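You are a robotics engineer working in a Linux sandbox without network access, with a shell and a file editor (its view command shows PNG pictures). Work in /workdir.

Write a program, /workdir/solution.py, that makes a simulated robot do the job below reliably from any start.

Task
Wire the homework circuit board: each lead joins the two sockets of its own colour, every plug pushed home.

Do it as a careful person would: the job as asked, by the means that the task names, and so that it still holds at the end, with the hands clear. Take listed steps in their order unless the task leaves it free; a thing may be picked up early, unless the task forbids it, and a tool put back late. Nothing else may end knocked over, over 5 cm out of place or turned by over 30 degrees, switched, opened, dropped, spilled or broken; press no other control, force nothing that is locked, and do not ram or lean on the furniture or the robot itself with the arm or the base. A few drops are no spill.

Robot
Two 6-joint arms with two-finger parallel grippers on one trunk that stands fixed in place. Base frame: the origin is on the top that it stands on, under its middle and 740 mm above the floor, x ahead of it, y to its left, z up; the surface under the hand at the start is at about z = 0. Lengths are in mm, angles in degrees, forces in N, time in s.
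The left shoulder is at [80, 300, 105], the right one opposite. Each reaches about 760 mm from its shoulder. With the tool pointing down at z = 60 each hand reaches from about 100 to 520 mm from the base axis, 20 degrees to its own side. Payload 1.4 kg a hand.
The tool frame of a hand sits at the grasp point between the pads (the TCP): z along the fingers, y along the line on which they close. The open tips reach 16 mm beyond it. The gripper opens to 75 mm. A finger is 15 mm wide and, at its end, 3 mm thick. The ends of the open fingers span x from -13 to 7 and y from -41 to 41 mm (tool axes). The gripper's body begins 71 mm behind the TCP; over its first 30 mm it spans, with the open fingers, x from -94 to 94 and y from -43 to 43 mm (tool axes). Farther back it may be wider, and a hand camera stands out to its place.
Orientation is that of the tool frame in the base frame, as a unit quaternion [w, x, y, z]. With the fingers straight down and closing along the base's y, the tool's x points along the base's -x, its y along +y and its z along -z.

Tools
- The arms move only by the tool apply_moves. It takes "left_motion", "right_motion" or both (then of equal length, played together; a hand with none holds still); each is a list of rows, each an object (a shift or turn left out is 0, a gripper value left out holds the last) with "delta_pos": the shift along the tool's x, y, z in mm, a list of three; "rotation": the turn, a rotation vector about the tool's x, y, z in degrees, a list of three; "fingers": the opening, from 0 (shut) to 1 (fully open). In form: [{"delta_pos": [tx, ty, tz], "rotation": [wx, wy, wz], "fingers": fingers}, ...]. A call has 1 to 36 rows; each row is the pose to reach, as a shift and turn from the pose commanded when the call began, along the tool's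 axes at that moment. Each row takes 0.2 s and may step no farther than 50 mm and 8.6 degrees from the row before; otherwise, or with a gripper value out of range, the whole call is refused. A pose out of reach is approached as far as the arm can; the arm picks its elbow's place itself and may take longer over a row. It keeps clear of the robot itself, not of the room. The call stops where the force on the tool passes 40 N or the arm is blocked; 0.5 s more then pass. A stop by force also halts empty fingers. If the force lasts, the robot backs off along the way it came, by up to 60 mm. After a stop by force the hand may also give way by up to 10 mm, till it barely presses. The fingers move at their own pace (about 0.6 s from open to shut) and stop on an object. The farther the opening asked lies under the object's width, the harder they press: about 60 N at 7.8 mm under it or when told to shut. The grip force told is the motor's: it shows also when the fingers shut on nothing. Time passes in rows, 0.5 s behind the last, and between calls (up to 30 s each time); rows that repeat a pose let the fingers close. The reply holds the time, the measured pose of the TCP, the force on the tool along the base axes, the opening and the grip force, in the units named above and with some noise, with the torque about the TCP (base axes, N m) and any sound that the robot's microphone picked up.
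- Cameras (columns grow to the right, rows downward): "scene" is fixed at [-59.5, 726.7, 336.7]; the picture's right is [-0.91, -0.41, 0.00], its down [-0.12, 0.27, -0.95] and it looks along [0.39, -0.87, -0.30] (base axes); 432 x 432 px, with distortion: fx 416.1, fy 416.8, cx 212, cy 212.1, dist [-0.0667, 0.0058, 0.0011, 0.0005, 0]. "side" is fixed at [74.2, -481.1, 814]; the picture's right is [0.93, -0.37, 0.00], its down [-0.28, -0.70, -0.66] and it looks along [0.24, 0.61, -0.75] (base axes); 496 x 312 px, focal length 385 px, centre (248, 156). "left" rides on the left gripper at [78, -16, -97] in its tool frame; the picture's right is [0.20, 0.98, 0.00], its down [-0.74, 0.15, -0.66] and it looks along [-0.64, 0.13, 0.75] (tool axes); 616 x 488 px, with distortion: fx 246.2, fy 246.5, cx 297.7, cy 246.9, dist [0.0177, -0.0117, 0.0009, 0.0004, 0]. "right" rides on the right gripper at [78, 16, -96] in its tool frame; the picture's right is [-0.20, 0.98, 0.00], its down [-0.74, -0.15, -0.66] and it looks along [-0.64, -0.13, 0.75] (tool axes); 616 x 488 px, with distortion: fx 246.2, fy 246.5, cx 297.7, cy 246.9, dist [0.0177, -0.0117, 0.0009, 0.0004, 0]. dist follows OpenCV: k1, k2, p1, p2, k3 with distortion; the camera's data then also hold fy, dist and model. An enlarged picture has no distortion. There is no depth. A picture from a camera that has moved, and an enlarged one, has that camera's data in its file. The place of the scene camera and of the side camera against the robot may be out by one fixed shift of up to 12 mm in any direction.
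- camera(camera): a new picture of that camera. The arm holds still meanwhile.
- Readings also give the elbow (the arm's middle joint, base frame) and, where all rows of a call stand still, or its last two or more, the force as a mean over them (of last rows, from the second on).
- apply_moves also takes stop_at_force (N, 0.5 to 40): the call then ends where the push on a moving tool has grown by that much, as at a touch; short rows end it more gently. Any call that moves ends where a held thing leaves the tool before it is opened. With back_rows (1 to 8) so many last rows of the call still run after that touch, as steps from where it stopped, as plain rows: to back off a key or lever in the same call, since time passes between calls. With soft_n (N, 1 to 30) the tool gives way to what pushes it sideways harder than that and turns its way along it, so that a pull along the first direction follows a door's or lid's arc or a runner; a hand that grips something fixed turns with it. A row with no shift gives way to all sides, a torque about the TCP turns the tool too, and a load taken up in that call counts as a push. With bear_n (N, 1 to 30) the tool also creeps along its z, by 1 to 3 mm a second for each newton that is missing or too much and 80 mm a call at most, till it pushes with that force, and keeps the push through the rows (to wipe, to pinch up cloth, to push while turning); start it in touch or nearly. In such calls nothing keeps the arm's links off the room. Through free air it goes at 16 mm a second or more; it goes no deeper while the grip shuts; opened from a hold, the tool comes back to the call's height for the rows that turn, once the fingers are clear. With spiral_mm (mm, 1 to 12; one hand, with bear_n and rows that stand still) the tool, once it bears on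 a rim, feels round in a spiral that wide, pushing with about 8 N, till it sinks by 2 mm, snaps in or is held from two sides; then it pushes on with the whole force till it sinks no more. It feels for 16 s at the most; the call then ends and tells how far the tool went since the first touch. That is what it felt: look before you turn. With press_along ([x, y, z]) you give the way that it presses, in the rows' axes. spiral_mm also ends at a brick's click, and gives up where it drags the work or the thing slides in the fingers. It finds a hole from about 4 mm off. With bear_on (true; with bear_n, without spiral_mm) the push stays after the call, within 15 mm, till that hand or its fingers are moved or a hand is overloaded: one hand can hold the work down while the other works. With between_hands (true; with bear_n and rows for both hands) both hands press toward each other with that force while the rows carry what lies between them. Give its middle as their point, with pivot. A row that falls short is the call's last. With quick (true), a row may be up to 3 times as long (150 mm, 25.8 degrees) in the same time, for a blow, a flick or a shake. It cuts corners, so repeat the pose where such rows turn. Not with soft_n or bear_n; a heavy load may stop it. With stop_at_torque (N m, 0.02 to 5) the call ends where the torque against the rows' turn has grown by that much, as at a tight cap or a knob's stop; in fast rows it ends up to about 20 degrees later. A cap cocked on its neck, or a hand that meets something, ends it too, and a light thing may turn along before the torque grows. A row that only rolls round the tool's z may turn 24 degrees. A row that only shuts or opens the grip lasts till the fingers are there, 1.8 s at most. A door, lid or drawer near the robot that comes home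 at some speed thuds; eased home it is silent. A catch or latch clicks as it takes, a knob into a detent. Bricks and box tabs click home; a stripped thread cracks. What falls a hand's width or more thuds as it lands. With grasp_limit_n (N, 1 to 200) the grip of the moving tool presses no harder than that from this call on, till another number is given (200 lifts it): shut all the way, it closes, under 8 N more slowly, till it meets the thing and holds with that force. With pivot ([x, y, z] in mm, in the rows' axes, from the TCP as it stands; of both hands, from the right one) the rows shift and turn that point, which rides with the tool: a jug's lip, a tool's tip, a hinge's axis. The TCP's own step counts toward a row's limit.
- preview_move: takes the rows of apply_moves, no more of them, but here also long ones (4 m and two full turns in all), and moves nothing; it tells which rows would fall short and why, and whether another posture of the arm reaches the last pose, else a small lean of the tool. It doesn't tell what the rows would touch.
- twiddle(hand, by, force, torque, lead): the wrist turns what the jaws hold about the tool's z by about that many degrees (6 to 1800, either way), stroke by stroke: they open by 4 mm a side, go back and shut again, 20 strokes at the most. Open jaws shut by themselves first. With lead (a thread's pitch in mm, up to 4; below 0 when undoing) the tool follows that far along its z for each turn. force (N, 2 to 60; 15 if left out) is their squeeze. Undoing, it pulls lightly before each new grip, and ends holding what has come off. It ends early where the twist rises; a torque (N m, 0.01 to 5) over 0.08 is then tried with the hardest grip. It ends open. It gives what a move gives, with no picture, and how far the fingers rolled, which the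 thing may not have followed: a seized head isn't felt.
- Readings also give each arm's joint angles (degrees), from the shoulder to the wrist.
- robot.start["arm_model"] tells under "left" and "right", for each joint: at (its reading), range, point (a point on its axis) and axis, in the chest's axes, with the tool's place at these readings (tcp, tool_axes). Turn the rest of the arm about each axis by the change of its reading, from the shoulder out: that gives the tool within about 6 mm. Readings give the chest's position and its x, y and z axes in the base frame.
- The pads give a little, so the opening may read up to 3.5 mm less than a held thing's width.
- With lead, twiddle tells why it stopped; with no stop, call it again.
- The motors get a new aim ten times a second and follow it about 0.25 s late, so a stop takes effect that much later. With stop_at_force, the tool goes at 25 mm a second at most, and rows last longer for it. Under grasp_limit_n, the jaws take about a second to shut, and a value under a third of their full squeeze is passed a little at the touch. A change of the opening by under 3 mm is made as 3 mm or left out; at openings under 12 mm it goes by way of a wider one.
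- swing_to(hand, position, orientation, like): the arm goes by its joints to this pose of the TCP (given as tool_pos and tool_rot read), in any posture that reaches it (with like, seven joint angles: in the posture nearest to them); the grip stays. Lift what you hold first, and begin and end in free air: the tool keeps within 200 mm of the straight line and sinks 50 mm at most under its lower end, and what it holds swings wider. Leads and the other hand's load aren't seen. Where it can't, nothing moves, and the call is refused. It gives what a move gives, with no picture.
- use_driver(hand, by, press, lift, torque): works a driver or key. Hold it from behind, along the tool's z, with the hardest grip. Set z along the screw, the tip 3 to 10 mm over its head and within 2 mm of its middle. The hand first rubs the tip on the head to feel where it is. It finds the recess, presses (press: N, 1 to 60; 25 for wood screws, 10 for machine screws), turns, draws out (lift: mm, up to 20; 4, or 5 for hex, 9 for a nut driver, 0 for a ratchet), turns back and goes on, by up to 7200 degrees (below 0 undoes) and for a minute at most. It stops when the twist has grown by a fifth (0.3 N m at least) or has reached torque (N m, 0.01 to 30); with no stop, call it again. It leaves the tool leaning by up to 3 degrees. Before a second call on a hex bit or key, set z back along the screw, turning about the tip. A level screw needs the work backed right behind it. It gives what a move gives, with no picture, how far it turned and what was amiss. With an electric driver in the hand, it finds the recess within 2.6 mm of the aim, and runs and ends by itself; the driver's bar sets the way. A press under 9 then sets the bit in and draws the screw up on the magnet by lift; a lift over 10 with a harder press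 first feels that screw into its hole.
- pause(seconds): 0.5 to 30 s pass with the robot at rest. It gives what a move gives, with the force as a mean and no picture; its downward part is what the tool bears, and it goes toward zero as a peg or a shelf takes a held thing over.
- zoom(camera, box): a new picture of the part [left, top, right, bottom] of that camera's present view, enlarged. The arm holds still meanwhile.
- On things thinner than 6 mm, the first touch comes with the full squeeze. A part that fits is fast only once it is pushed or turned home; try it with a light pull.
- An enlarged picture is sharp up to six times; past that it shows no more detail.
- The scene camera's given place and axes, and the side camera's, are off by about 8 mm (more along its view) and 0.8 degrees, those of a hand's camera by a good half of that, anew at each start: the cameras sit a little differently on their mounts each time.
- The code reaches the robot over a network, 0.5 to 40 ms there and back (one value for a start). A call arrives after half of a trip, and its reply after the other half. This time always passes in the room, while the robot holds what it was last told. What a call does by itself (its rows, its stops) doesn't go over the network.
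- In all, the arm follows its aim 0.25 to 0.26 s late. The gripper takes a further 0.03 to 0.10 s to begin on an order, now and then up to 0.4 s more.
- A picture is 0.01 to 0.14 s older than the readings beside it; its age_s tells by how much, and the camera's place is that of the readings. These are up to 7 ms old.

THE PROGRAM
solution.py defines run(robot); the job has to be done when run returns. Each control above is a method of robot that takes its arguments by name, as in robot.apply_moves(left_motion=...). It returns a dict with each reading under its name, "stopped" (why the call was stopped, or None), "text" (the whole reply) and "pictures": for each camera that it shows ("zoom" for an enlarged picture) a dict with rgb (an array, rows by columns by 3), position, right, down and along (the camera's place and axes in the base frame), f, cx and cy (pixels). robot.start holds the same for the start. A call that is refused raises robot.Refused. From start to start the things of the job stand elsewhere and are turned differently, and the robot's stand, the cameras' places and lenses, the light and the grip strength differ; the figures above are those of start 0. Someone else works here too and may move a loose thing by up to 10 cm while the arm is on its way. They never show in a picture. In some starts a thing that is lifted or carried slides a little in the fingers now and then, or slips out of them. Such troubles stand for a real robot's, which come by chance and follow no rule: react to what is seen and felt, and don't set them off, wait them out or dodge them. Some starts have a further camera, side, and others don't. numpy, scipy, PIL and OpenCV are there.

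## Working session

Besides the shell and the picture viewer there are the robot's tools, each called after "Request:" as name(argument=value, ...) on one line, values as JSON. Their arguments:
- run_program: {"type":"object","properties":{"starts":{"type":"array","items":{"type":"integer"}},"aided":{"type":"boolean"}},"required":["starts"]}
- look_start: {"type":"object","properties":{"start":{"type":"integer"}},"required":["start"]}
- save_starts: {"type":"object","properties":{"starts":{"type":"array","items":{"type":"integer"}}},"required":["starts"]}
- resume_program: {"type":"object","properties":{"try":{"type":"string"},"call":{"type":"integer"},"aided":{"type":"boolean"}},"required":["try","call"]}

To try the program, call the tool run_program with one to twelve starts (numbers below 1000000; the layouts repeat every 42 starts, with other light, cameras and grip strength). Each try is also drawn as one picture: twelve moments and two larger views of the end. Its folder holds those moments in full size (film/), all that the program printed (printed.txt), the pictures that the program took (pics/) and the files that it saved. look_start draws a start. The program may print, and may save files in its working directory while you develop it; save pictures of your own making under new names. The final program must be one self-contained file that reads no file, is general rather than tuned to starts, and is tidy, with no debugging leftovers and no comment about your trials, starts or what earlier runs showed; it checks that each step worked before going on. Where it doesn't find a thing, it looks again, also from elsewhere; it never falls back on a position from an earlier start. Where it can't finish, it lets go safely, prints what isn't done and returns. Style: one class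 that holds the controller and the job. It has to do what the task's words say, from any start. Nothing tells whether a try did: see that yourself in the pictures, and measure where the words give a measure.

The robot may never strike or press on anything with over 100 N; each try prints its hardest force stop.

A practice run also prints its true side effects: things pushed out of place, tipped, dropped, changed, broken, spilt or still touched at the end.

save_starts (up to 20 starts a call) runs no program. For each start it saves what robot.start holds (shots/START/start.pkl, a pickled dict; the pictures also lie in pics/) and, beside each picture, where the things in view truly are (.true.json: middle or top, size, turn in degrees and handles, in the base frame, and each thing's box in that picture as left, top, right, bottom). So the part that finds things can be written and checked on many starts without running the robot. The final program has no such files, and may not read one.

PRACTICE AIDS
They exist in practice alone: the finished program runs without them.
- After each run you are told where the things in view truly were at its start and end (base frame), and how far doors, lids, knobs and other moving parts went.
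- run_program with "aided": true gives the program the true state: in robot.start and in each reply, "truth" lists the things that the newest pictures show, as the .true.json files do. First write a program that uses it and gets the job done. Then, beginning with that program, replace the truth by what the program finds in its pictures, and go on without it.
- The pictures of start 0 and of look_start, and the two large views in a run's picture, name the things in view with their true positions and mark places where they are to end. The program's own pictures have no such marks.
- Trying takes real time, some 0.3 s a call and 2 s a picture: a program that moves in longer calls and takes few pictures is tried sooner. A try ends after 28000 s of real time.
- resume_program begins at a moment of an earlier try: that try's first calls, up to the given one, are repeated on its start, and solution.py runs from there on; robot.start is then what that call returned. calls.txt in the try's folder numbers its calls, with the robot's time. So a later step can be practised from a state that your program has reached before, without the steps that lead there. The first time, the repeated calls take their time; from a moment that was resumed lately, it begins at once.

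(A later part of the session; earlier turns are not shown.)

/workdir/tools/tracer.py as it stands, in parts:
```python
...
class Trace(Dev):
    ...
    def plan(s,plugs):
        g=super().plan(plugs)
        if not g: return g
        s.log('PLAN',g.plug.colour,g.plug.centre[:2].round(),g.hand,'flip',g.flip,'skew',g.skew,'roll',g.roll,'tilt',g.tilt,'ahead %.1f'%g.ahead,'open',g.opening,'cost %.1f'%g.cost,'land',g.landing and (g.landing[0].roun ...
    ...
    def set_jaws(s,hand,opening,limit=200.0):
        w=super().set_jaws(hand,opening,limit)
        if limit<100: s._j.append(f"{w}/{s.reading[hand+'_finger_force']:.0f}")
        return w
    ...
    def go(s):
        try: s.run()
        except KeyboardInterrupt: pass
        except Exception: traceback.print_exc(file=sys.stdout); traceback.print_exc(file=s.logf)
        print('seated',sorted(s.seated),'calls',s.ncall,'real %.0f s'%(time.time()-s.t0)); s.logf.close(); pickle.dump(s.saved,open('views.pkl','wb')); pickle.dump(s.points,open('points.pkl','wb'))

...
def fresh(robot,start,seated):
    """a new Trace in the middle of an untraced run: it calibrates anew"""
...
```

```bash
cd /workdir; sed -n 960,1420p job.py
```

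```text
        heading, along, across = self.combinations(range(0, 360, 10), range(-12, 13, 2), np.arange(-3, 4, 1.5))
        axes = self.towards(heading)
        centres = seed + along[:, None] * axes + across[:, None] * np.cross(self.UP, axes)
        best = self.plug_score(view, colour, centres, axes).argmax()
        plug = self.fit_plug(view, colour, centres[best], axes[best])
        ring = self.project(view, plug.centre + 24 * self.towards(np.arange(0.0, 360, 15)))
        on_table = self.sample(view.pale + 0.5 * view.hidden, ring).mean() > 0.3
        return plug if on_table and plug.score > 0.5 and plug.support > max(0.45, 0.6 * plug.visible) else None

    def spot_plugs(self, view, colours=None):
        """All plugs that lie on the table in a view."""
        found, grid = [], self.table_grid + self.RADIUS * self.UP
        unfit = (self.unit(view.origin - self.table_grid)[..., 2] < 0.33) | (self.obstacle_distance(grid) < 6)
        for colour in colours or view.maps:
            level, seen = self.level(view, colour, grid)
            depth = cv2.distanceTransform(np.uint8(seen & (level > 0.4)), cv2.DIST_L2, 5) * self.CELL
            depth[unfit] = 0
            for _ in range(8):
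                if depth.max() < 4.0:
                    break
                seed = grid[np.unravel_index(depth.argmax(), depth.shape)]
                depth[np.linalg.norm(grid - seed, axis=-1) < 7] = 0
                plug = self.match_plug(view, colour, seed)
                if plug and all(self.segment_distance(plug.centre, other, -22, 22) > 9 for other in found):
                    depth[self.segment_distance(grid, plug, -18, 18) < 8] = 0
                    found.append(plug)
        return found

    def tip(self, plug):
        return plug.centre + self.TIP * plug.axis

    @staticmethod
    def segment_distance(points, plug, rear, front):
        """Distance from points to a stretch of a plug's axis."""
        along = np.clip((points - plug.centre) @ plug.axis, rear, front)
        return np.linalg.norm(points - plug.centre - along[..., None] * plug.axis, axis=-1)

    # ------------------------------------------------------------------ close looks

    def contrast(self, view, cores, outward, blur=0.35):
        """How sharply the picture changes across a barrel's skin, outward from these points on its axis."""
        inner, outer = (self.sample(view.smooth, self.project(view, cores + (self.RADIUS - 0.1 + shift) * outward))
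                        for shift in (-blur, blur))
        step = np.linalg.norm(inner - outer, axis=-1)
        return (step / (step + 0.25)).mean(-1)

    def rim(self, view, centres, axes, angles):
        """The middles of barrel ends and the directions to their rims, at angles from the side toward the camera."""
        side = self.unit(np.cross(axes, view.origin - centres))[..., None, :]
        angles = np.radians(angles)[:, None]
        return centres[..., None, :], np.cos(angles) * np.cross(side, axes[..., None, :]) + np.sin(angles) * side

    def edge_score(self, view, centres, axes, blur):
        """How sharply the picture changes across the sides and the end rims of barrels at these poses."""
        side = self.unit(np.cross(axes, view.origin - centres))[..., None, :]
        axes, centres = axes[..., None, :], centres[..., None, :]
        along = np.linspace(-12, 12, 13)[:, None]
        cores, outward = [centres + along * axes] * 2, [side + 0 * along, -side + 0 * along]
        for end in (self.FRONT, self.REAR):
            facing = end * ((view.origin - centres - end * axes) * axes).sum(-1, keepdims=True) > 0
            angles = np.radians(np.linspace(-1, 1, 13))[:, None] * np.where(facing, 130, 70)
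            cores.append(centres + end * axes + 0 * angles)
            outward.append(np.cos(angles) * np.cross(side, axes) + np.sin(angles) * side)
        return self.contrast(view, np.concatenate(cores, -2), np.concatenate(outward, -2), blur)

    def retrace(self, view, plug, reach):
        """Finds a lying plug again near where it was seen, by its edges, which show in the hand's shadow too."""
        centre, heading = np.r_[plug.centre[:2], self.RADIUS], self.bearing(plug.axis)
        sight = (centre - view.origin) / (centre - view.origin)[2]
        for span, rises, swing, blur in ((np.arange(-reach, reach + 1), 0, 5, 0.8),
                                         (np.linspace(-1, 1, 9), np.arange(-4, 11), 2, 0.4),
                                         (np.linspace(-0.3, 0.3, 7), np.linspace(-1, 1, 9), 1, 0.25)):
            x, y, rise, yaw = self.combinations(span, span, rises, (-swing, 0, swing))
            centres, axes = centre + np.stack([x, y, 0 * x], -1) + np.outer(rise, sight), self.towards(heading + yaw)
            scores = self.edge_score(view, centres, axes, blur)
            if blur > 0.5:
                scores += 0.5 * self.outline_score(view, plug.colour, centres, axes)
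            centre, heading = centres[scores.argmax()], heading + yaw[scores.argmax()]
        if scores.max() < 0.4:
            raise self.Trouble(f"the {plug.colour} plug is not where it was seen")
        return SimpleNamespace(colour=plug.colour, centre=centre, axis=self.towards(heading))

    def see_held(self, grip):
        """Measures how the plug lies between the fingers. Gives how far its pin was off the expected place."""
        pos, rot = self.pose(grip.hand)
        view = self.close_look(grip.hand, pos + rot @ grip.centre, 26.0, board=False)
        pos, rot = view.tool
        axis, side, tip = rot @ grip.axis, rot[:, 1], self.tip(grip)
        rear = expected = pos + rot @ grip.centre + self.REAR * axis
        sight = self.unit(rear - view.origin)
        ways = np.array([self.unit(np.cross(sight, side)), side, sight])
        for steps in ((np.arange(-9, 9, 0.3), np.arange(-1.8, 1.9, 0.3), (-3, 0, 3)),
                      (np.arange(-0.4, 0.41, 0.1), np.arange(-0.4, 0.41, 0.1), range(-2, 3))):
            trials = rear + np.stack(self.combinations(*steps), -1) @ ways
            doubt = 0.012 * np.linalg.norm((trials - expected) @ ways.T / (2.5, 1, 2.5), axis=1)
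            contrast = self.contrast(view, *self.rim(view, trials, axis, np.arange(-150, 151, 10)))
            rear = trials[(contrast - doubt).argmax()]
        if grip.edges and abs((rear - expected) @ ways[0]) < 0.6:
            rear = expected
        else:
            grip.edges = []
        # The front end is the first sharp edge along the barrel's back that stays put from look to look.
        axes = self.turn(np.outer(np.arange(-7, -48, -0.25), side)) @ self.unit(sight - side * (sight @ side))
        cores, outward = self.rim(view, rear + (self.FRONT - self.REAR) * axes, axes, np.arange(-45, 46, 5))
        contrast = self.contrast(view, cores, outward)
        colour = self.level(view, grip.colour, cores + (self.RADIUS - 0.8) * outward)[0].max(-1)
        grip.edges.append([contrast - np.r_[contrast[:8], contrast[:-8]], np.minimum(colour, 0.1)])
        sharpness, colour = (np.mean(grip.edges, axis=0) + np.median(grip.edges, axis=0)) / 2
        passed = np.r_[np.zeros(10), np.maximum.accumulate(sharpness)[:-10]]
        doubt = np.minimum(1.5 * np.linalg.norm(axes - rot @ grip.taken_axis, axis=1), 0.3)
        axis = axes[(sharpness + 1.5 * colour - 0.7 * np.maximum(passed, 0.12) - doubt).argmax()]
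        grip.centre, grip.axis = (rear - self.REAR * axis - pos) @ rot, axis @ rot
        return np.linalg.norm(self.tip(grip) - tip)

    def standoff(self, view, panel_fit, index):
        """How far the plug in a socket stands off the panel, by a close look; None if no plug is seen."""
        socket, axes = self.seen_socket(view, panel_fit, index), view.axes @ panel_fit.axes
        view = self.close_look(view.hand, socket - 20 * axes[:, 0], 40.0, board=False)
        gap, across, yaw = self.combinations(np.arange(-1.5, 15, 0.25), np.arange(-1, 1.1, 0.5), range(-4, 5, 2))
        axis = self.unit(axes[:, 0] + np.outer(np.radians(yaw), axes[:, 1]))
        centre = socket - (gap + self.FRONT)[:, None] * axis + np.outer(across, axes[:, 1])
        outline = self.outline_score(view, self.SOCKET_COLOURS[index], centre, axis)
        front, rear = (self.contrast(view, *self.rim(view, centre + end * axis, axis, np.arange(-arc, arc + 1, 10)))
                       for end, arc in ((self.FRONT, 60), (self.REAR, 130)))
        best = (outline + front + 2 * rear).argmax()
        return gap[best] if outline[best] > 0.3 else None

    def seen_socket(self, view, panel_fit, index):
        """The place of a socket as a view shows it, which is truer near the hand than the calibration is."""
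        if panel_fit is None:
            return self.socket(index)
        return view.origin + view.axes @ (panel_fit.origin + panel_fit.axes @ self.SOCKETS[index])

    # ------------------------------------------------------------------ finding plugs

    def overlook(self, point, height=150.0, whim=0.0):
        """Takes a camera to where it looks steeply down on a point, and gives its view. Whim varies the stand."""
        heading, tilt, lower, ahead = self.combinations(range(-150, 151, 15), (3, 12), (0, 25, 50), (55, 85, 120))
        rot = self.attitude(heading, tilt)
        pos = point * (1, 1, 0) - ahead[:, None] * self.towards(heading) - rot @ (78, 0, -97) * (1, 1, 0)
        pos[:, 2] = height - lower
        costs = (np.abs(heading - self.state[-1]) / 60 + tilt / 15 + lower / 40 + np.abs(ahead - 85) / 60
                 + whim * self.dice.random(len(tilt)))
        costs = np.where(self.clearance(pos, rot, self.FULL_OPENING) > 18, costs, np.inf)
        costs = [np.where(self.solve(hand, pos, rot)[1] > 4, costs + 0.8 * self.parked(hand), np.inf)
                 for hand in self.HANDS]
        side, best = np.unravel_index(np.argmin(costs), np.shape(costs))
        if not np.isfinite(costs[side][best]):
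            return None
        hand = self.HANDS[side]
        self.park(self.other(hand))
        route = self.route_to(hand, self.solve(hand, pos[best], rot[best])[0], 100.0, self.FULL_OPENING)
        if route is None:
            return None
        self.glide(hand, route, 35.0, self.FULL_OPENING)
        view = self.snap(hand)
        self.loosen_panel(2.0, 0.7)
        self.see_panel(view)
        return view

    def note_table(self, view):
        """Renews the map of the table and the hints at plugs wherever a view shows the table well."""
        self.paint(view, view.origin[2])

        def shown(points):
            return self.level(view, "black", points)[1] & (self.unit(view.origin - points)[..., 2] > 0.55)

        levels = [self.level(view, colour, self.table_grid + 2 * self.UP)[0] for colour in view.maps]
        self.mess = np.where(shown(self.table_grid), np.max(levels, axis=0), self.mess)
        found = self.spot_plugs(view)
        self.hints = found + [hint for hint in self.hints if not shown(hint.centre[None])[0] and not any(
            plug.colour == hint.colour and np.linalg.norm(plug.centre - hint.centre) < 20 for plug in found)]
        return found

    def inspect(self, view, hint):
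        """The plug that a close look shows near a hint, or None."""
        plugs = [plug for plug in self.spot_plugs(view, [hint.colour])
                 if plug.score > 0.65 and np.linalg.norm(plug.centre - hint.centre) < 28]
        return min(plugs, key=lambda plug: np.linalg.norm(plug.centre - hint.centre), default=None)

    def cord_pieces(self, view, colour):
        """The straight pieces of a cord that a view shows, put on the table and described like plugs."""
        self.note_table(view)
        level, shown = self.level(view, colour, self.table_grid + 2 * self.UP)
        cells, pieces = self.table_grid[shown & (level > 0.6)], []
        for cell in cells[::max(len(cells) // 400, 4)]:
            near = cells[np.linalg.norm(cells - cell, axis=1) < 14]
            spread, ways = np.linalg.eigh(np.cov(near.T, bias=True))
            if spread[1] < 5 and spread[2] > 45:
                pieces.append(SimpleNamespace(colour=colour, centre=near.mean(0), axis=ways[:, 2], view=view))
        return pieces

    def find_cord(self, colour, point):
        """Pieces of a cord that lie on the table, as two views agree on their places; the nearest to a point first."""
        views = [self.overlook(point + self.panel()[1] @ (-60, aside, 0), whim=1.0) for aside in (-40, 40)]
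        first, second = (self.cord_pieces(view, colour) if view else [] for view in views)
        pieces = [piece for piece in second if any(np.linalg.norm(piece.centre - seen.centre) < 6 for seen in first)]
        return sorted(pieces, key=lambda piece: np.linalg.norm(piece.centre - point))

    def urgent(self, plug):
        """Whether a loose plug should go first, as it lies where one in a socket could come to hang over it."""
        origin, axes = self.panel()
        return self.setbacks[plug.colour] < 2 and bool((np.abs((plug.centre - origin) @ axes)[:2] < (70, 190)).all())

    def survey_foot(self):
        """Looks for plugs all along the foot of the panel."""
        for along in (-120, 0, 120):
            origin, axes = self.panel()
            view = self.overlook(origin + axes @ (-45, along, 0))
            if view:
                self.note_table(view)

    def search_points(self):
        """Places to look down on, one after another, so that the whole table is seen."""
        origin, axes = self.panel()
        before = [origin + axes @ (-120, along, 0) for along in (90, -110)]
        beside = [origin + axes @ (30, along, 0) for along in (260, -260)]
        spread = [(200, 180, 0), (230, -90, 0), (300, 350, 0), (330, -240, 0), (110, 110, 0), (110, -110, 0)]
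        return before + [np.array(point, float) for point in spread] + beside

    def find_plugs(self, colour):
        """Looks round till it has seen loose plugs of a colour from close by, or the whole table and the sockets."""
        points, visited = self.search_points(), []
        while True:
            hinted = [hint for hint in self.hints if hint.colour == colour
                      and sum(np.linalg.norm(hint.centre - seen) < 45 for seen in visited) < 2]
            hint = max(hinted, key=lambda hint: hint.score + 3 * self.urgent(hint), default=None)
            if not (hint or points):
                for index in self.free_sockets(colour):
                    self.check_sockets([index])
                return []
            visited.append(hint.centre if hint else points.pop(0) * (1, 1, 0))
            view = self.overlook(visited[-1], whim=min(len(visited) - 1 + self.setbacks[colour], 3) / 2)
            if view is None:
                continue
            near = [seen for seen in self.note_table(view)
                    if seen.colour == colour and self.unit(view.origin - seen.centre)[2] > 0.7]
            if hint and all(np.linalg.norm(seen.centre - hint.centre) > 28 for seen in near):
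                near.append(hint)
            plugs = [self.inspect(self.close_look(view.hand, seen.centre, 55.0), seen)
                     for seen in sorted(near, key=lambda seen: -seen.score)[:4]]
            self.hints = [old for old in self.hints if not any(old is seen for seen in near)]
            plugs = sorted(filter(None, plugs), key=lambda plug: -plug.score)[:len(self.free_sockets(colour))]
            self.hints += plugs
            if plugs:
                return plugs

    # ------------------------------------------------------------------ planning

    def free_sockets(self, colour):
        return [i for i, name in enumerate(self.SOCKET_COLOURS) if name == colour and i not in self.seated]

    def lead_in_fingers(self, tilt):
        """How far the middle of a gripped barrel should lie ahead of the TCP."""
        return 2.5 + 0.25 * np.clip(tilt, -15.0, self.PUSH_TILT)

    @staticmethod
    def grasp(hand, colour, centre, axis):
        """A plug in a hand's tool frame, its axis as taken, the edges seen of it since and the socket it is in."""
        return SimpleNamespace(hand=hand, colour=colour, centre=centre, axis=axis, taken_axis=axis, edges=[],
                               index=None)

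    def usual_grip(self, hand, colour):
        """A plug as it is taken for pushing."""
        rot = self.attitude(0, self.PUSH_TILT)
        centre = (self.lead_in_fingers(self.PUSH_TILT), 0, self.RADIUS - self.fingertip_depth(rot)) @ rot
        return self.grasp(hand, colour, centre, rot[0])

    def socket_pose(self, grip, socket, gap, roll, dip=0.0):
        """The tool's pose with the pin of a held plug a gap in front of a socket, dipping by an angle."""
        axes = self.panel()[1]
        rot = self.attitude(self.state[-1], np.degrees(np.arctan2(grip.axis[2], -grip.axis[0])), roll)
        rot = self.turn(dip * axes[:, 1]) @ self.align(rot @ grip.axis, axes[:, 0]) @ rot
        return socket - gap * axes[:, 0] - rot @ self.tip(grip), rot

    def hold_options(self, hand):
        """All the ways in which a hand can press on a bare place of the board's top."""
        origin, axes = self.panel()
        spot, heading, tilt = self.combinations(range(len(self.BARE_SPOTS)), range(-120, 121, 15), range(4, 61, 8))
        spot, rot, corner = spot.astype(int), self.attitude(heading, tilt), self.FINGER_OUTLINE[2]
        pos = origin + self.BARE_SPOTS[spot] @ axes.T - rot @ corner
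        gap = self.clearance(pos, rot, 0.0, body=False)
        good = (gap > 6) & (self.clearance(pos + 8 * self.UP, rot, 0.0) > 4)
        spot, tilt, pos, rot, gap = spot[good], tilt[good], pos[good], rot[good], gap[good]
        joints, room = self.solve(hand, pos, rot)
        force = np.minimum(self.strength(hand, joints, -rot[:, 2], corner), self.HOLD_FORCE)
        loaded = joints + self.strain(hand, joints, -force[:, None] * rot[:, 2], corner)
        room = np.minimum.reduce([room, self.room(hand, loaded), self.solve(hand, pos + 50 * self.UP, rot)[1] + 2])
        cost = ((self.HOLD_FORCE - force) / 5 + tilt / 90 + np.maximum(12 - room, 0) / 10 + np.maximum(12 - gap, 0) / 5
                - self.BARE_SPOTS[spot, 0] / 30 + np.maximum(40 - joints[:, 4], 0) / 20
                + 2 * self.failed_holds[hand][spot])
        good = room > 3
        return SimpleNamespace(hand=hand, spot=spot[good], rot=rot[good], joints=joints[good], loaded=loaded[good],
                               force=force[good], cost=cost[good])

    def plan_push(self, grip, index, holds):
        """The best way for one hand to push a plug into a socket while the other holds the board, or None."""
        hand, best = grip.hand, None
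        under = self.socket(index) - 25 * self.panel()[1][:, 0]
        overhang = sum(max(70 - np.linalg.norm((hint.centre - under)[:2]), 0) for hint in self.hints) / 10
        for roll in (0.0, -15.0, 15.0, -30.0, 30.0):
            poses = [self.socket_pose(grip, self.socket(index), gap, roll) for gap in (self.FRONT - self.TIP, 25.0)]
            joints, room = self.solve(hand, *map(np.array, zip(*poses)))
            loaded = joints[0] + self.strain(hand, joints[0], 22.0 * grip.axis, self.tip(grip))
            room = min(room.min(), self.room(hand, loaded))
            if room < 3 or self.clearance(*poses[0], 12.0) < -4 or not len(holds.cost):
                continue
            gaps = np.min([self.arm_gap(holds.hand, mine, theirs) for mine, theirs in
                           ((holds.joints, joints[0]), (holds.joints, joints[1]), (holds.loaded, loaded))], axis=0)
            costs = (holds.cost + np.abs(self.BARE_SPOTS[holds.spot, 1] - self.SOCKETS[index, 1]) / 60 + abs(roll) / 40
                     + np.maximum(45 - gaps, 0) / 10 + max(12 - room, 0) / 6 + np.where(gaps > 18, 0, np.inf))
            choice = costs.argmin()
            if costs[choice] < (best.cost if best else np.inf):
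                best = SimpleNamespace(hand=hand, index=index, roll=roll, cost=costs[choice], holder=holds.hand,
                                       spot=holds.spot[choice], rot=holds.rot[choice], force=holds.force[choice],
                                       overhang=overhang)
        return best

    def plan_pushes(self, colour):
        """For each hand that can do it, its best push into a free socket of a colour."""
        pushes = {}
        for hand in self.HANDS:
            holds = self.hold_options(self.other(hand))
            plans = [self.plan_push(self.usual_grip(hand, colour), index, holds) for index in self.free_sockets(colour)]
            if any(plans):
                pushes[hand] = min(filter(None, plans), key=lambda plan: plan.cost)
        return pushes

    def fingertip_depth(self, rot, opening=0.0):
        """How far the lowest fingertip lies under the TCP."""
        return opening / 2 * np.abs(rot[..., 2, 1]) - (rot[..., 2, :] @ self.FINGER_OUTLINE[:3].T).min(-1)

    def grip_pose(self, centre, heading, tilt, ahead, roll=0.0, opening=0.0):
        """The tool's pose round a lying barrel, with a fingertip on the table."""
        rot = self.attitude(heading, tilt, roll)
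        height = self.fingertip_depth(rot, opening)
        aside = (self.RADIUS - height) * np.tan(np.radians(roll))
        pos = (centre - np.asarray(ahead)[..., None] * self.towards(heading)
               + aside[..., None] * self.towards(heading + 90))
        pos[..., 2] = height
        return pos, rot

    def grip_cost(self, hand, pos, rot, opening, least_gap):
        """How cramped the joints and the hand are at these grip poses and above them; infinite where too much so."""
        room = np.minimum(self.solve(hand, pos, rot)[1], self.solve(hand, pos + 45 * self.UP, rot)[1])
        gap = np.minimum(self.clearance(pos, rot, opening), self.clearance(pos + 45 * self.UP, rot, opening))
        above = (self.hull_points(pos, rot, opening)[..., 2] - self.hull[:, 3])[..., self.hull[:, 2] < -40].min(-1)
        costs = (np.maximum(10 - room, 0) / 6 + np.maximum(10 - gap, 0) / 4
                 + np.maximum(45 - self.foot_gap(pos, rot), 0) / 20)
        return np.where((room > 3) & (gap > least_gap) & (above > 8), costs, np.inf)

    def crowding(self, plug, pos, rot, opening):
        """How much of the table that the fingertips land on and sweep is taken up by other things."""
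        along, across = self.combinations(np.linspace(-2, 6, 5), (-1, -0.85, -0.7, -0.55, 0.55, 0.7, 0.85, 1))
        corner = (pos + rot @ self.FINGER_OUTLINE[2]) * (1, 1, 0) + 2 * self.UP
        side = rot[:, None, :, 1]
        points = (corner[:, None] + along[:, None] * np.cross(side, self.UP)
                  + np.multiply.outer(opening / 2 + 4, across)[..., None] * side)
        sight = self.unit(plug.view.origin - points)
        own = self.segment_distance(points + sight * (4 / sight[..., 2:]), plug, -22, 14) < 7.5
        levels = np.max([self.level(plug.view, colour, points)[0] for colour in plug.view.maps], axis=0)
        return np.where(own, 0, levels).mean(-1)

    def plan_grips(self, plug, hand, odd):
        """The ways in which a hand can take a lying plug, the best first. Odd ones are askew, or lean far."""
        if odd:
            choices = (-25, -12, 2, 12, 22, 35, 44), 0, (19,), (-40, -20, 0, 20, 40), (-20, 0, 20)
        else:
            choices = (2, 12, 22, 30, 35, 40), (-3, 0, 2), (19, 25), 0, 0
        flip, tilt, offset, width, skew, roll = self.combinations((0, 180), *choices)
        heading, ahead = self.bearing(plug.axis) + flip + skew, self.lead_in_fingers(tilt) + offset
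        opening = width + 0.4 * np.abs(skew)
        pos, rot = self.grip_pose(plug.centre, heading, tilt, ahead, roll, opening)
        direct = (flip == 0) & (tilt + 1.5 * offset >= 30) & (not odd)
        costs = (self.grip_cost(hand, pos, rot, opening, 2.0) + 8 * self.crowding(plug, pos, rot, opening)
                 + np.abs(offset) / 10 + (width < 25) * 0.3 + np.abs(skew) / 40 + np.abs(roll) / 20
                 + np.where(direct, np.abs(tilt - self.PUSH_TILT) / 15, np.abs(tilt) / 40)
                 + self.dice.random(len(tilt)) * min(self.setbacks[plug.colour], 4) / 2)
        return [SimpleNamespace(hand=hand, plug=plug, flip=flip[i], skew=skew[i], tilt=tilt[i], roll=roll[i],
                                ahead=ahead[i], opening=opening[i], pose=(pos[i], rot[i]), direct=direct[i],
                                cost=costs[i], landing=None) for i in np.argsort(costs) if np.isfinite(costs[i])]

    def clutter(self, points):
        """The cost of laying a plug at these points for the leads near them."""
        taken = cv2.dilate(np.uint8(self.mess > 0.4), np.ones((3, 3)))
        free = np.minimum(cv2.distanceTransform(1 - taken, cv2.DIST_L2, 5), 100) * self.CELL
        return np.maximum(40 - self.sample(free, (points - self.table_grid[0, 0])[:, 1::-1] / self.CELL), 0) / 7

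    def beside(self, grip, way=(0.0, 0.0, 0.0)):
        """The pose for laying a thing unturned on a free place near where it was taken, best along a way, or None."""
        distance, bearing = self.combinations((30, 45, 60), range(0, 360, 20))
        shifts = distance[:, None] * self.towards(bearing)
        centre, pos, rot = grip.plug.centre + shifts, grip.pose[0] + shifts, np.array([grip.pose[1]] * len(shifts))
        costs = (self.grip_cost(grip.hand, pos, rot, 25.0, 2.0) + self.clutter(centre) + distance / 40
                 + np.maximum(65 - self.obstacle_distance(centre), 0) / 15 + self.dice.random(len(shifts))
                 - shifts @ way / 12)
        return (pos[costs.argmin()], grip.pose[1]) if np.isfinite(costs.min()) else None

    def landings(self, plug, pushes):
        """Free places and headings for a plug, from which a hand can take it for pushing, with their costs."""
        x, y, heading = self.combinations(range(150, 520, 35), range(-270, 430, 35), range(-120, 121, 20))
        centre = np.stack([x, y, 0 * x + self.RADIUS], -1)
        origin, axes = self.panel()
        good = (self.obstacle_distance(centre) > 65) & ((centre - origin) @ axes[:, 0] < -40)
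        for index in self.seated:
            if self.SOCKET_COLOURS[index] == plug.colour:
                good &= np.linalg.norm(centre - self.socket(index), axis=1) < 0.75 * self.CORD_LENGTH
        centre, heading = centre[good], heading[good]
        costs = np.full(len(heading), np.inf)
        for hand, push in pushes.items():
            poses = [self.grip_pose(centre, heading + spring, self.PUSH_TILT, 10.0) for spring in (-25, 25)]
            room = np.min([np.minimum(self.solve(hand, *pose)[1], self.foot_gap(*pose) / 3) for pose in poses], axis=0)
            costs = np.minimum(costs, np.where(room > 0, np.maximum(14 - room, 0) / 6 + push.cost / 3, np.inf))
        good = np.isfinite(costs)
        costs += self.clutter(centre) + np.linalg.norm(centre - plug.centre, axis=1) / 120
        return centre[good], heading[good], costs[good]

    def plan_landing(self, grip, landings):
        """Completes a grip with the best place where the hand can lay the plug down. Gives whether there is one."""
        centre, heading, costs = landings
        if not len(costs):
            return False
        turn = self.wrap(heading - self.bearing(grip.plug.axis))
        heading = heading + np.clip(0.2 * turn, -20, 20)        # the cord springs part of the way back
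        pos, rot = self.grip_pose(centre, heading + grip.flip, grip.tilt, grip.ahead)
        costs = (costs + np.abs(turn) / 90 + self.grip_cost(grip.hand, pos, rot, 25.0, 15.0)
                 + self.dice.random(len(costs)) * min(self.setbacks[grip.plug.colour], 4) / 2)
        for best in np.argsort(costs)[:8]:
            if np.isfinite(costs[best]) and self.permitted(grip.hand, pos[best], rot[best]):
                grip.landing, grip.cost = (pos[best], rot[best]), grip.cost + costs[best]
                return True
        return False

    def first_permitted(self, grips):
        """The first grip, of a few with different attitudes, that the robot lets its hand come down to."""
        tried = set()
        for grip in grips:
            attitude = grip.hand, id(grip.plug), grip.flip, grip.skew, grip.tilt, grip.roll
            if attitude not in tried and len(tried) < 12:
                tried.add(attitude)
                if self.permitted(grip.hand, *grip.pose):
                    return grip
        return None

    def plan(self, plugs):
        """The best grip on one of these plugs: to push it in, or to lay it down afresh where that keeps failing."""
        colour = plugs[0].colour
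        pushes, landings, possible = self.plan_pushes(colour), {}, []
        if not pushes:
            raise self.Trouble(f"no hand can reach a free {colour} socket")
        for odd in (False, True):
            lists = [self.plan_grips(plug, hand, odd) for plug in plugs for hand in self.HANDS]
            direct = [grip for grips in lists for grip in grips if grip.direct and grip.hand in pushes]
            best = self.first_permitted(sorted(direct, key=lambda grip: grip.cost + pushes[grip.hand].cost / 3))
            if best and self.strikes[colour] % 4 < 2:
                return best
            for grips, flip in ((grips, flip) for grips in lists for flip in (0, 180)):
                grip = self.first_permitted(grip for grip in grips if grip.flip == flip and not (best and grip.direct))
                if grip and id(grip.plug) not in landings:
                    landings[id(grip.plug)] = self.landings(grip.plug, pushes)
                if grip and self.plan_landing(grip, landings[id(grip.plug)]):
```

```bash
cd /workdir; sed -n 1420,1931p job.py
```

```text
                if grip and self.plan_landing(grip, landings[id(grip.plug)]):
                    possible.append(grip)
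            if best or possible and (odd or self.setbacks[colour] < 2):
                return min(possible, key=lambda grip: grip.cost, default=best)
        return None

    # ------------------------------------------------------------------ handling plugs

    def touch_down(self, hand, pos, rot):
        """Lowers a hand till it rests lightly on what lies at about the height of this pose."""
        self.move(hand, pos - self.UP, rot, stride=8.0)
        for depth in (6.0, 11.0, 16.0):
            height = self.pose(hand)[0][2]
            self.follow(hand, [self.solve(hand, pos - depth * self.UP, rot)[0]], start=self.aims[hand])
            if height - self.pose(hand)[0][2] < 2.5:
                break
        rest = np.r_[pos[:2], self.pose(hand)[0][2]]
        self.follow(hand, [self.solve(hand, rest, rot)[0]], start=self.aims[hand])

    def pick(self, grip):
        """Takes a lying plug between the fingertips and lifts it."""
        hand, plug = grip.hand, grip.plug

        def pose(centre, height):
            heading = self.bearing(plug.axis) + grip.flip + grip.skew
            pos, rot = self.grip_pose(centre, heading, grip.tilt, grip.ahead, grip.roll, grip.opening)
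            return pos + height * self.UP, rot

        self.park(self.other(hand))
        # Upright fingers hide the plug unless they are wide open; leaning ones stay narrow, to gather no leads.
        roomy = [opening for opening in (60.0, 46.0, 34.0) if grip.tilt < 20
                 and min(self.clearance(*pose(plug.centre, height), opening) for height in (45.0, 20.0)) > 10]
        self.travel(hand, *pose(plug.centre, 45.0), lowest=90.0, opening=max(roomy + [grip.opening]))
        view = self.close_look(hand, plug.centre, 45.0)
        seen = self.inspect(view, plug) or self.retrace(view, plug, 18)
        if abs(seen.axis @ plug.axis) < 0.9:
            raise self.Trouble(f"the {plug.colour} plug does not lie as it was seen")
        seen.axis *= np.sign(seen.axis @ plug.axis)
        plug = seen
        self.move(hand, *pose(plug.centre, 18.0), opening=grip.opening)
        view = self.close_look(hand, plug.centre, 32.0)
        plug = self.retrace(view, plug, 7)
        self.hints = [hint for hint in self.hints if np.linalg.norm(hint.centre - plug.centre) > 20]
        # The touch tells how high the table is, and so how far along the line of sight the plug lies.
        centre, sight, table = plug.centre, plug.centre - view.origin, plug.centre[2] - self.RADIUS
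        for again in range(3):
            if again:
                self.move(hand, *pose(centre, table + 7.0), stride=8.0)
            self.touch_down(hand, *pose(centre, table))
            pos, rot = self.pose(hand)
            table = pos[2] - self.fingertip_depth(rot, grip.opening)
            centre = plug.centre + 0.7 * (table + self.RADIUS - plug.centre[2]) * sight / sight[2]
            if np.linalg.norm(pose(centre, table)[0] - pos) < 3.0:
                break
        axis = self.unit(plug.axis * (1, 1, 0) @ rot * (1, 0, 1))
        self.held = self.grasp(hand, plug.colour, (centre - pos) @ rot * (1, 0, 1), axis)
        self.held.source = grip
        alone = self.pinch(hand)
        if alone:
            self.clamp(hand)
        if not self.holds_barrel(hand):
            self.let_go()
            self.expect(plug.colour, centre)
            raise self.Trouble(f"the fingers did not close on the {plug.colour} plug")
        self.shift(hand, 45 * self.UP - 10 * self.urgent(plug) * self.panel()[1][:, 0])
        self.check_held()
        if not (alone or grip.landing):
            raise self.Trouble(f"something is caught in the fingers with the {plug.colour} plug")

    def holds_barrel(self, hand):
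        return 8.7 < self.width(hand) < 13.0

    def pinch(self, hand):
        """Shuts the jaws gently. Gives whether they hold a barrel alone, which yields less than a cord beside it."""
        self.leeway[hand] = self.LEEWAY
        for again in range(2):          # the first pinch may have to straighten the barrel
            if again:
                self.set_jaws(hand, 17.0)
            light = self.set_jaws(hand, 0.0, 6.0)
            if light < 1.5 * self.RADIUS or light - self.set_jaws(hand, 0.0, 22.0) < 1.15:
                return self.holds_barrel(hand)
        return False

    def clamp(self, hand):
        """Squeezes a pinched barrel hard. The last opening spares the cord if the barrel slips out."""
        for opening in (0.0, self.CORD_WIDTH):
            self.set_jaws(hand, opening)

    def check_held(self):
        if not self.holds_barrel(self.held.hand):
            raise self.Trouble(f"the {self.held.colour} plug has slipped")

    def expect(self, colour, point):
        """Notes that a plug should lie on the table under a point."""
        self.hints.append(SimpleNamespace(colour=colour, centre=np.r_[point[:2], self.RADIUS], score=2.0))

    def let_go(self):
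        """Opens the fingers a little and takes them off the plug."""
        hand, self.held = self.held.hand, None
        self.set_jaws(hand, 24.0)
        pos, rot = self.pose(hand)
        self.move(hand, pos + 30 * self.UP - 15 * rot[:, 2], rot)

    def lay_down(self, pos, rot):
        """Lays the held plug on the table, with the tool at this pose."""
        grip = self.held
        close = np.linalg.norm((pos - grip.source.pose[0])[:2]) < 65
        self.travel(grip.hand, pos + 35 * self.UP, rot, lowest=0.0 if close else 90.0, stride=25.0)
        self.touch_down(grip.hand, pos, rot)
        self.let_go()
        self.expect(grip.colour, pos + rot @ grip.centre)

    def tug(self, colour, point):
        """Draws a lead away from a point by its cord, so that its plug comes to lie in the open."""
        grips = [grip for piece in self.find_cord(colour, point)[:48:4] for hand in self.HANDS
                 for grip in self.plan_grips(piece, hand, False) if grip.tilt < 25]
        grips.sort(key=lambda grip: grip.cost + np.linalg.norm(grip.plug.centre - point) / 25)
        grip = self.first_permitted(grips)
        landing = grip and self.beside(grip, self.unit((grip.plug.centre - point) * (1, 1, 0)))
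        if not landing:
            raise self.Trouble(f"no hand can take the {colour} cord")
        hand, (pos, rot) = grip.hand, grip.pose
        self.park(self.other(hand))
        self.travel(hand, pos + 30 * self.UP, rot, lowest=90.0, opening=grip.opening)
        self.touch_down(hand, pos, rot)
        self.held = self.grasp(hand, colour, (grip.plug.centre - pos) @ rot, grip.plug.axis @ rot)
        self.held.source = grip
        self.pinch(hand)
        if abs(self.width(hand) - self.CORD_WIDTH) > 1.2:
            self.let_go()
            raise self.Trouble(f"the fingers did not close on the {colour} cord")
        self.lay_down(*landing)

    def hold_board(self, push):
        """Presses the board down on the table with the other hand's shut fingers. Gives whether they rest on it."""
        hand, rot, corner, spot = push.holder, push.rot, self.FINGER_OUTLINE[2], self.BARE_SPOTS[push.spot]
        origin, axes = self.panel()
        planned = origin + axes @ spot - rot @ corner
        self.travel(hand, planned + 50 * self.UP, rot, lowest=150.0, opening=0.0)
        self.holder = hand
        self.locate_socket(push.hand, push.index)
        origin, axes = self.panel()
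        pos = origin + axes @ spot - rot @ corner
        if np.linalg.norm(pos - planned) > 10:
            return False
        self.move(hand, pos + 22 * self.UP, rot)
        self.touch_down(hand, pos, rot)
        rest = self.joints(hand)
        for share in (0.4, 0.7, 1.0):
            self.exert(hand, -share * push.force * rot[2], corner, rest)
            now, rot_now = self.pose(hand)
            tip = (now + rot_now @ corner - origin) @ axes
            near = min(self.box_distance(tip * (1, 1, 0) + 45 * self.UP, *box) for box in self.FITTINGS)
            if not (tip[0] > 4 and abs(tip[1]) < 167 and abs(tip[2] - spot[2]) < 10 + 10 * share and near > 2):
                self.failed_holds[hand][push.spot] += 1
                return False
        return True

    def free_board(self):
        if self.holder:
            hand, self.holder = self.holder, None
            self.relax(hand)
            self.shift(hand, 30 * self.UP)
            self.park(hand)

    def locate_socket(self, hand, index):
        """Looks at the panel, which may have been moved, and gives the place and the inward axis of a socket."""
        view = self.snap(hand)
        self.loosen_panel(3.0, 1.0)
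        fit = self.see_panel(view)
        if fit is None:
            raise self.Trouble("the panel is not to be seen")
        return self.seen_socket(view, fit, index), view.axes @ fit.axes[:, 0]

    def offset(self, grip, socket):
        """Where the tip of the held plug is, from a socket, in the panel's axes."""
        pos, rot = self.pose(grip.hand)
        return (pos + rot @ self.tip(grip) - socket) @ self.panel()[1]

    def pin_aims(self, push, places, force, leans=(0.0, 0.0, 0.0)):
        """Joint aims that press the tip of the held plug along its axis with a force, at these places and leans."""
        grip = self.held
        places, leans = np.broadcast_arrays(places, leans)
        rot = self.socket_pose(grip, places, 0.0, push.roll)[1]
        rot = self.turn(leans) @ self.align(rot @ grip.axis, push.inward) @ rot
        joints = self.solve(grip.hand, places - rot @ self.tip(grip), rot)[0]
        return joints + self.strain(grip.hand, joints, force * grip.axis, self.tip(grip))

    def spiral(self, radius, count, phase=0.0):
        """Vectors in the panel's plane that circle in from a radius to nothing."""
        angles = phase + 0.62 * np.arange(count)
        circle = np.stack([0 * angles, np.cos(angles), np.sin(angles)], -1) @ self.panel()[1].T
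        return np.linspace(radius, 0, count)[:, None] * circle

    def bring_to_socket(self):
        """Carries the held plug in front of a free socket of its colour, and gives the plan for pushing it in."""
        grip, hand = self.held, self.held.hand
        self.see_held(grip)
        for _ in range(3):
            holds = self.hold_options(self.other(hand))
            plans = [self.plan_push(grip, index, holds) for index in self.free_sockets(grip.colour)]
            if not any(plans):
                raise self.Trouble(f"the {grip.colour} plug cannot be pushed in as it is held")
            push = min(filter(None, plans), key=lambda plan: plan.cost + plan.overhang)
            planned = self.socket(push.index)
            stands = [self.socket_pose(grip, planned + rise * self.UP, gap, push.roll, dip)
                      for gap, rise, dip in ((70, 8, 30), (55, 5, 30), (45, 0, 35), (45, 15, 20), (30, 15, 0))]
            stand = next((stand for stand in stands if self.solve(hand, *stand)[1] > 3), stands[-1])
            self.travel(hand, *stand, lowest=90.0, stride=25.0)
            self.check_held()
            slid = self.see_held(grip)
            if np.linalg.norm(self.locate_socket(hand, push.index)[0] - planned) < 10 and slid < 7:
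                return push
        raise self.Trouble("the board or the held plug keeps moving")

    def touch_panel(self, push):
        """Sets the pin on the panel just above its socket. Gives the place aimed at and that of the hole."""
        grip, hand = self.held, self.held.hand
        socket = self.socket(push.index)
        for gap, rise, touch in ((26.0, 2.0, False), (13.0, 6.0, True), (13.0, 11.0, True)):
            self.move(hand, *self.socket_pose(grip, socket + rise * self.UP, gap, push.roll), stride=8.0)
            self.check_held()
            self.see_held(grip)
            planned = socket
            socket, push.inward = self.locate_socket(hand, push.index)
            if np.linalg.norm(socket - planned) > 20:
                raise self.Trouble("the board has moved")
            if not touch:
                continue
            place = socket + rise * self.UP
            self.follow(hand, [self.pin_aims(push, place, force) for force in (0.0, self.FEEL_FORCE)], stride=6.0)
            socket, push.inward = self.locate_socket(hand, push.index)
            depth = self.offset(grip, socket)[0]
            if depth > 9.0:
                self.draw_back(push, socket)
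                raise self.Trouble(f"the pin of the {grip.colour} plug did not meet the panel")
            if depth < 3.5 or rise > 10:
                break
            self.draw_back(push, socket)        # the pin may have slipped into the hole: touch higher up
        # The camera tells the tip's direction well but its distance badly; the touch supplies that.
        sight = self.pose(hand)[1] @ (self.tip(grip) - self.camera_in_tool(hand)[0])
        return place, socket + sight / (sight @ push.inward) * depth

    def feel_for_hole(self, push, place, hole):
        """Rubs the pin round on the panel in shrinking spirals till it sinks in. Gives whether it did."""
        grip, axes = self.held, self.panel()[1]
        for radius in (2.5, 4.0, 5.5, 7.0, 9.0):
            place = place - axes @ (self.offset(grip, hole) * (0, 1, 1))
            places = place + self.spiral(radius, 22, radius)
            self.play(grip.hand, self.pin_aims(push, places, self.FEEL_FORCE), self.aims[grip.hand])
            if self.offset(grip, hole)[0] > 2.7:
                return True
        return False

    def plug_in(self, push):
        """Guides the pin of the held plug into its socket and pushes it home, or as far as it will go."""
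        grip = self.held
        for _ in range(2):
            place, hole = self.touch_panel(push)
            if not self.feel_for_hole(push, place, hole):
                self.draw_back(push, hole)
                continue
            grip.index = push.index
            if self.push_home(push, hole):
                return
            self.draw_back(push, hole)
            self.check_held()
            if self.offset(grip, self.locate_socket(grip.hand, push.index)[0])[0] > 0:
                self.relax(grip.hand)           # it sticks in the socket
                return
            grip.index = None
        raise self.Trouble(f"the {grip.colour} plug did not go into its socket")

    def draw_back(self, push, hole):
        """Takes the pin straight back from the panel, or out of its socket."""
        grip, normal = self.held, self.panel()[1][:, 0]
        pos, rot = self.pose(grip.hand)
        tip = pos + rot @ self.tip(grip)
        if self.offset(grip, hole)[0] > 3.0:
            self.follow(grip.hand, [self.pin_aims(push, tip, -4.0)], stride=10.0, start=self.aims[grip.hand])
        self.follow(grip.hand, [self.pin_aims(push, tip - 30 * normal, 0.0)], stride=10.0, start=self.aims[grip.hand])

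    def push_home(self, push, hole):
        """Pushes the held plug in with a slight wobble, harder step by step. Gives whether it went home."""
        grip, hand, full = self.held, self.held.hand, self.TIP - self.FRONT
        home = hole + self.panel()[1] @ np.r_[full, self.offset(grip, hole)[1:]]
        most = self.strength(hand, self.joints(hand), grip.axis, self.tip(grip))
        self.clicked, depth = False, np.inf
        for force in self.PUSH_FORCES:
            aims = self.pin_aims(push, home, min(force, most), self.spiral(2.5, 16, force))
            lead_in = self.sample_path(hand, [self.aims[hand], aims[0]], 12.0)
            self.play(hand, np.vstack([lead_in, aims]), self.aims[hand])
            before, depth = depth, self.offset(grip, hole)[0]
            gave_way = depth > min(full + 0.35 * force + 1.5, before + 7.0)
            if self.clicked or gave_way or force > most or np.linalg.norm(self.reading[hand + "_ft_force"]) > 30:
                break
        self.relax(hand)
        if self.clicked:
            return True
        self.see_held(grip)
        miss = self.offset(grip, self.locate_socket(hand, push.index)[0]) - (full, 0, 0)
        return self.holds_barrel(hand) and (np.abs(miss) < (7, 4, 5)).all()

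    # ------------------------------------------------------------------ the job

    def wire(self, colour):
        """Puts one more plug of a colour into a socket, or lays it down so that this can be done next."""
        plugs = self.find_plugs(colour)
        self.confirm_board()
        grip = plugs and self.plan(list(filter(self.urgent, plugs)) or plugs)
        if not grip:
            # A plug that is nowhere on the table may lie on the board.
            places = [plug.centre for plug in plugs] + [self.socket(index) for index in self.free_sockets(colour)]
            if places and self.strikes[colour]:
                self.tug(colour, places[0])
            raise self.Trouble(f"no {colour} plug lay where a hand could take it")
        self.pick(grip)
        if grip.landing:
            self.lay_down(*grip.landing)
            return
        for _ in range(3):
            push = self.bring_to_socket()
            if self.hold_board(push):
                self.plug_in(push)
                self.leave_socket()
                return
            self.free_board()
        raise self.Trouble("the board cannot be held")

    def leave_socket(self):
        """Takes both hands off a plug that is in a socket, and looks at it."""
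        index = self.held.index
        self.set_jaws(self.held.hand, 24.0)
        self.seated.add(index)
        self.gaps.pop(index, None)
        self.free_board()
        self.let_go()
        self.check_sockets([index])

    def press_again(self, index):
        """Takes hold of a plug that stands off its socket, and pushes it home."""
        self.seated.discard(index)
        grips = [self.usual_grip(hand, self.SOCKET_COLOURS[index]) for hand in self.HANDS]
        plans = [(self.plan_push(grip, index, self.hold_options(self.other(grip.hand))), grip) for grip in grips]
        self.seated.add(index)
        if not any(push for push, _ in plans):
            raise self.Trouble(f"no hand can reach the plug in socket {index + 1}")
        push, grip = min((plan for plan in plans if plan[0]), key=lambda plan: plan[0].cost)
        hand, gap = grip.hand, self.gaps[index] + self.FRONT - self.TIP
        self.park(push.holder)
        pos, rot = self.socket_pose(grip, self.socket(index), gap, push.roll)
        self.travel(hand, pos + 30 * self.UP - 20 * self.panel()[1][:, 0], rot, lowest=100.0, opening=26.0)
        for rise in (14.0, 0.0, 0.0):
            socket, push.inward = self.locate_socket(hand, index)
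            self.move(hand, *self.socket_pose(grip, socket + rise * self.UP, gap, push.roll), stride=8.0)
        self.held, grip.index = grip, index
        self.pinch(hand)
        self.check_held()
        self.clamp(hand)
        self.see_held(grip)
        if self.hold_board(push):
            self.push_home(push, socket)
        self.leave_socket()

    def check_sockets(self, indices):
        """Looks how far the plugs in these sockets stand off the panel, from other sides where they are hidden."""
        for aside in (0.0, 45.0, -45.0):
            point = np.mean([self.socket(i) for i in indices], axis=0) + self.panel()[1] @ (-20, aside, 0)
            view = self.overlook(point, 140.0)
            fit = view and self.fit_panel(view, *self.panel())
            if not fit:
                self.confirm_board()
            for index in indices if fit else []:
                gap = self.standoff(view, fit, index)
                if gap is not None:
                    self.seated.add(index)
                    self.gaps[index] = min(gap, self.gaps.get(index, gap))
                elif fit.rims[index] >= 22:         # nothing hides the disc: the socket is empty
                    self.seated.discard(index)
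            indices = [index for index in indices if index in self.seated and self.gaps.get(index, 99) > self.HOME_GAP]
            if not indices:
                return

    def proud_plugs(self):
        return [index for index in sorted(self.seated) if self.gaps.get(index, 0.0) > self.HOME_GAP]

    def review(self):
        """Looks at all the sockets afresh. Gives whether nothing is left to be tried."""
        self.gaps = {}
        for indices in ([0, 1, 2], [3, 4], [5, 6, 7]):
            self.check_sockets(indices)
        return not (self.next_colour() or self.proud_plugs())

    def put_away(self, choosy):
        """Lays a plug that is still in a hand on the table, if choosy on a free place, or leaves it in its socket."""
        held = self.held
        if held is None:
            return
        if held.index is not None:
            self.leave_socket()
            return
        pos, rot = self.pose(held.hand)
        if self.width(held.hand) < self.CORD_WIDTH + 0.7:
            self.expect(held.colour, pos)
            self.let_go()
            return
        plug = SimpleNamespace(colour=held.colour, centre=pos + rot @ held.centre, axis=rot @ held.axis)
        flip = 0.0 if held.axis[0] < 0 else 180.0
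        tilt = np.clip(np.degrees(np.arctan(-held.axis[2] / held.axis[0])), -25.0, 42.0)
        grip = SimpleNamespace(hand=held.hand, plug=plug, flip=flip, tilt=tilt, ahead=self.lead_in_fingers(tilt),
                               cost=0.0, landing=None)
        if choosy and self.snagged(held.hand):
            grip.landing = self.beside(held.source)
        elif choosy:
            self.plan_landing(grip, self.landings(plug, self.plan_pushes(held.colour)))
        if not grip.landing:
            back = max(75 - self.box_distance((pos - self.panel()[0]) @ self.panel()[1], *self.BODY), 0)
            grip.landing = self.grip_pose(pos - back * self.panel()[1][:, 0], self.bearing(rot[:, 1]) - 90, tilt, 0.0)
        self.lay_down(*grip.landing)

    def shed(self, hand):
        """Draws an empty hand straight away from the sockets, so that a lead slides off its fingers."""
        self.park(self.other(hand))
        turn, tilt = self.combinations(range(-60, 61, 15), range(30, 66, 7))
        rot = self.attitude(self.state[-1] + turn, tilt)
        places = [self.panel()[0] - distance * rot[:, :, 2] for distance in (130.0, 250.0)]
        room = np.min([np.minimum(self.solve(hand, pos, rot)[1], self.clearance(pos, rot, self.FULL_OPENING) / 3)
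                       for pos in places], axis=0)
        best = np.argmax(np.minimum(room, 12) - tilt / 10 - np.abs(turn) / 30)
        for pos in places:
            self.travel(hand, pos[best], rot[best], opening=self.FULL_OPENING)

    def recover(self):
        """Leaves both hands empty and clear after a step that failed."""
        for choosy in (True, True, False, False):
            try:
                for hand in self.HANDS:
                    self.relax(hand)
                self.free_board()
                self.put_away(choosy)
                for hand in filter(self.snagged, self.HANDS):
                    self.shed(hand)
                return
            except self.Trouble as trouble:
                print(trouble)
        if self.held:
            self.set_jaws(self.held.hand, 24.0)
            self.held = None

    def next_colour(self):
        """Plugs at the panel's foot come first, then a lead that is half done; leads that gave much trouble wait."""
        def rank(colour):
            urgent = any(hint.colour == colour and self.urgent(hint) for hint in self.hints)
            return self.setbacks[colour] // 6, not urgent, len(self.free_sockets(colour))

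        # Red goes last: with its sockets closest together, its loop reaches farthest over the loose plugs.
        return min((colour for colour in ("black", "blue", "yellow", "red")
                    if self.free_sockets(colour) and self.strikes[colour] < self.MOST_STRIKES), key=rank, default=None)

    def prepare(self):
        """Calibrates the arms that are not calibrated yet, and takes a first look at the plugs."""
        for hand in self.HANDS if not self.board_known else []:
            if self.pose(hand)[0][2] < 170:
                self.leave_start(hand)
        for hand in self.HANDS[::-1]:
            if hand not in self.calibrated:
                self.park(self.other(hand))
                self.calibrate(hand)
                self.calibrated.add(hand)
        if not (self.hints or self.seated):
            self.survey_foot()

    def step(self):
        """Does the next piece of the job. Gives whether it is over."""
        self.prepare()
        self.confirm_board()
        colour, proud = self.next_colour(), self.proud_plugs()
        if proud and self.repeats[proud[0]] < 3:
            self.repeats[proud[0]] += 1
            self.press_again(proud[0])
        elif colour:
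            try:
                self.wire(colour)
                self.strikes[colour] = 0
            except self.Trouble:
                self.setbacks[colour] += 1
                self.strikes[colour] += 1
                raise
        else:
            return bool(proud) or self.review()
        return False

    def run(self):
        for _ in range(self.MOST_STEPS):
            try:
                if self.step():
                    break
            except self.Trouble as trouble:
                print(trouble)
                self.recover()
        for hand in self.HANDS * 2:
            try:
                self.park(hand)
            except self.Trouble as trouble:
                print(trouble)
        for index, colour in enumerate(self.SOCKET_COLOURS):
            if index not in self.seated or index in self.proud_plugs():
                print(f"Not done: the {colour} plug is not home in socket {index + 1} from the left.")


def run(robot):
    BoardWirer(robot).run()
```

```bash
cd /workdir; cat > solution.py <<'EOF'
import sys; sys.path.insert(0,'/workdir/tools')
from tracer import *
def run(robot):
    t=robot.start['time_s']
    import glob
    if t>CUT:
        w=fresh(robot,38,[3,6,7]); w.limit=4; w.patience=7; plan=w.plan; w.plan=lambda plugs: plan(plugs) if w.strikes['blue']>1 else None
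    else:
        w=fresh(robot,31,[7]); w.limit=2; w.patience=7
    for h in w.HANDS: w.set_jaws(h,75.)
    w.go()
EOF
grep -E "^ *(266|265|267)\b" runs/044_start38/calls.txt | cut -c1-200; grep -E "^ *(145|146|147)\b" runs/044_start31/calls.txt | cut -c1-200; ls runs | tail -20
```

```text
265 409.6 s apply_moves
266 410.7 s apply_moves
267 411.6 s apply_moves
145 207.7 s apply_moves
146 210.6 s apply_moves
147 210.6 s camera
044_start37
044_start38
044_start39
044_start40
044_start41
045_start31
046_start31
047_start31
048_start31
049_start31
050_start31
051_start31
052_start31
053_start31
054_start37
054_start38
055_start38
057_start38
job_018.py
job_044.py
```

```bash
cd /workdir; sed -i 's/t>CUT/t>300/' solution.py; cp solution.py tools/tugtest.py; cat solution.py
```

```text
import sys; sys.path.insert(0,'/workdir/tools')
from tracer import *
def run(robot):
    t=robot.start['time_s']
    import glob
    if t>300:
        w=fresh(robot,38,[3,6,7]); w.limit=4; w.patience=7; plan=w.plan; w.plan=lambda plugs: plan(plugs) if w.strikes['blue']>1 else None
    else:
        w=fresh(robot,31,[7]); w.limit=2; w.patience=7
    for h in w.HANDS: w.set_jaws(h,75.)
    w.go()
```

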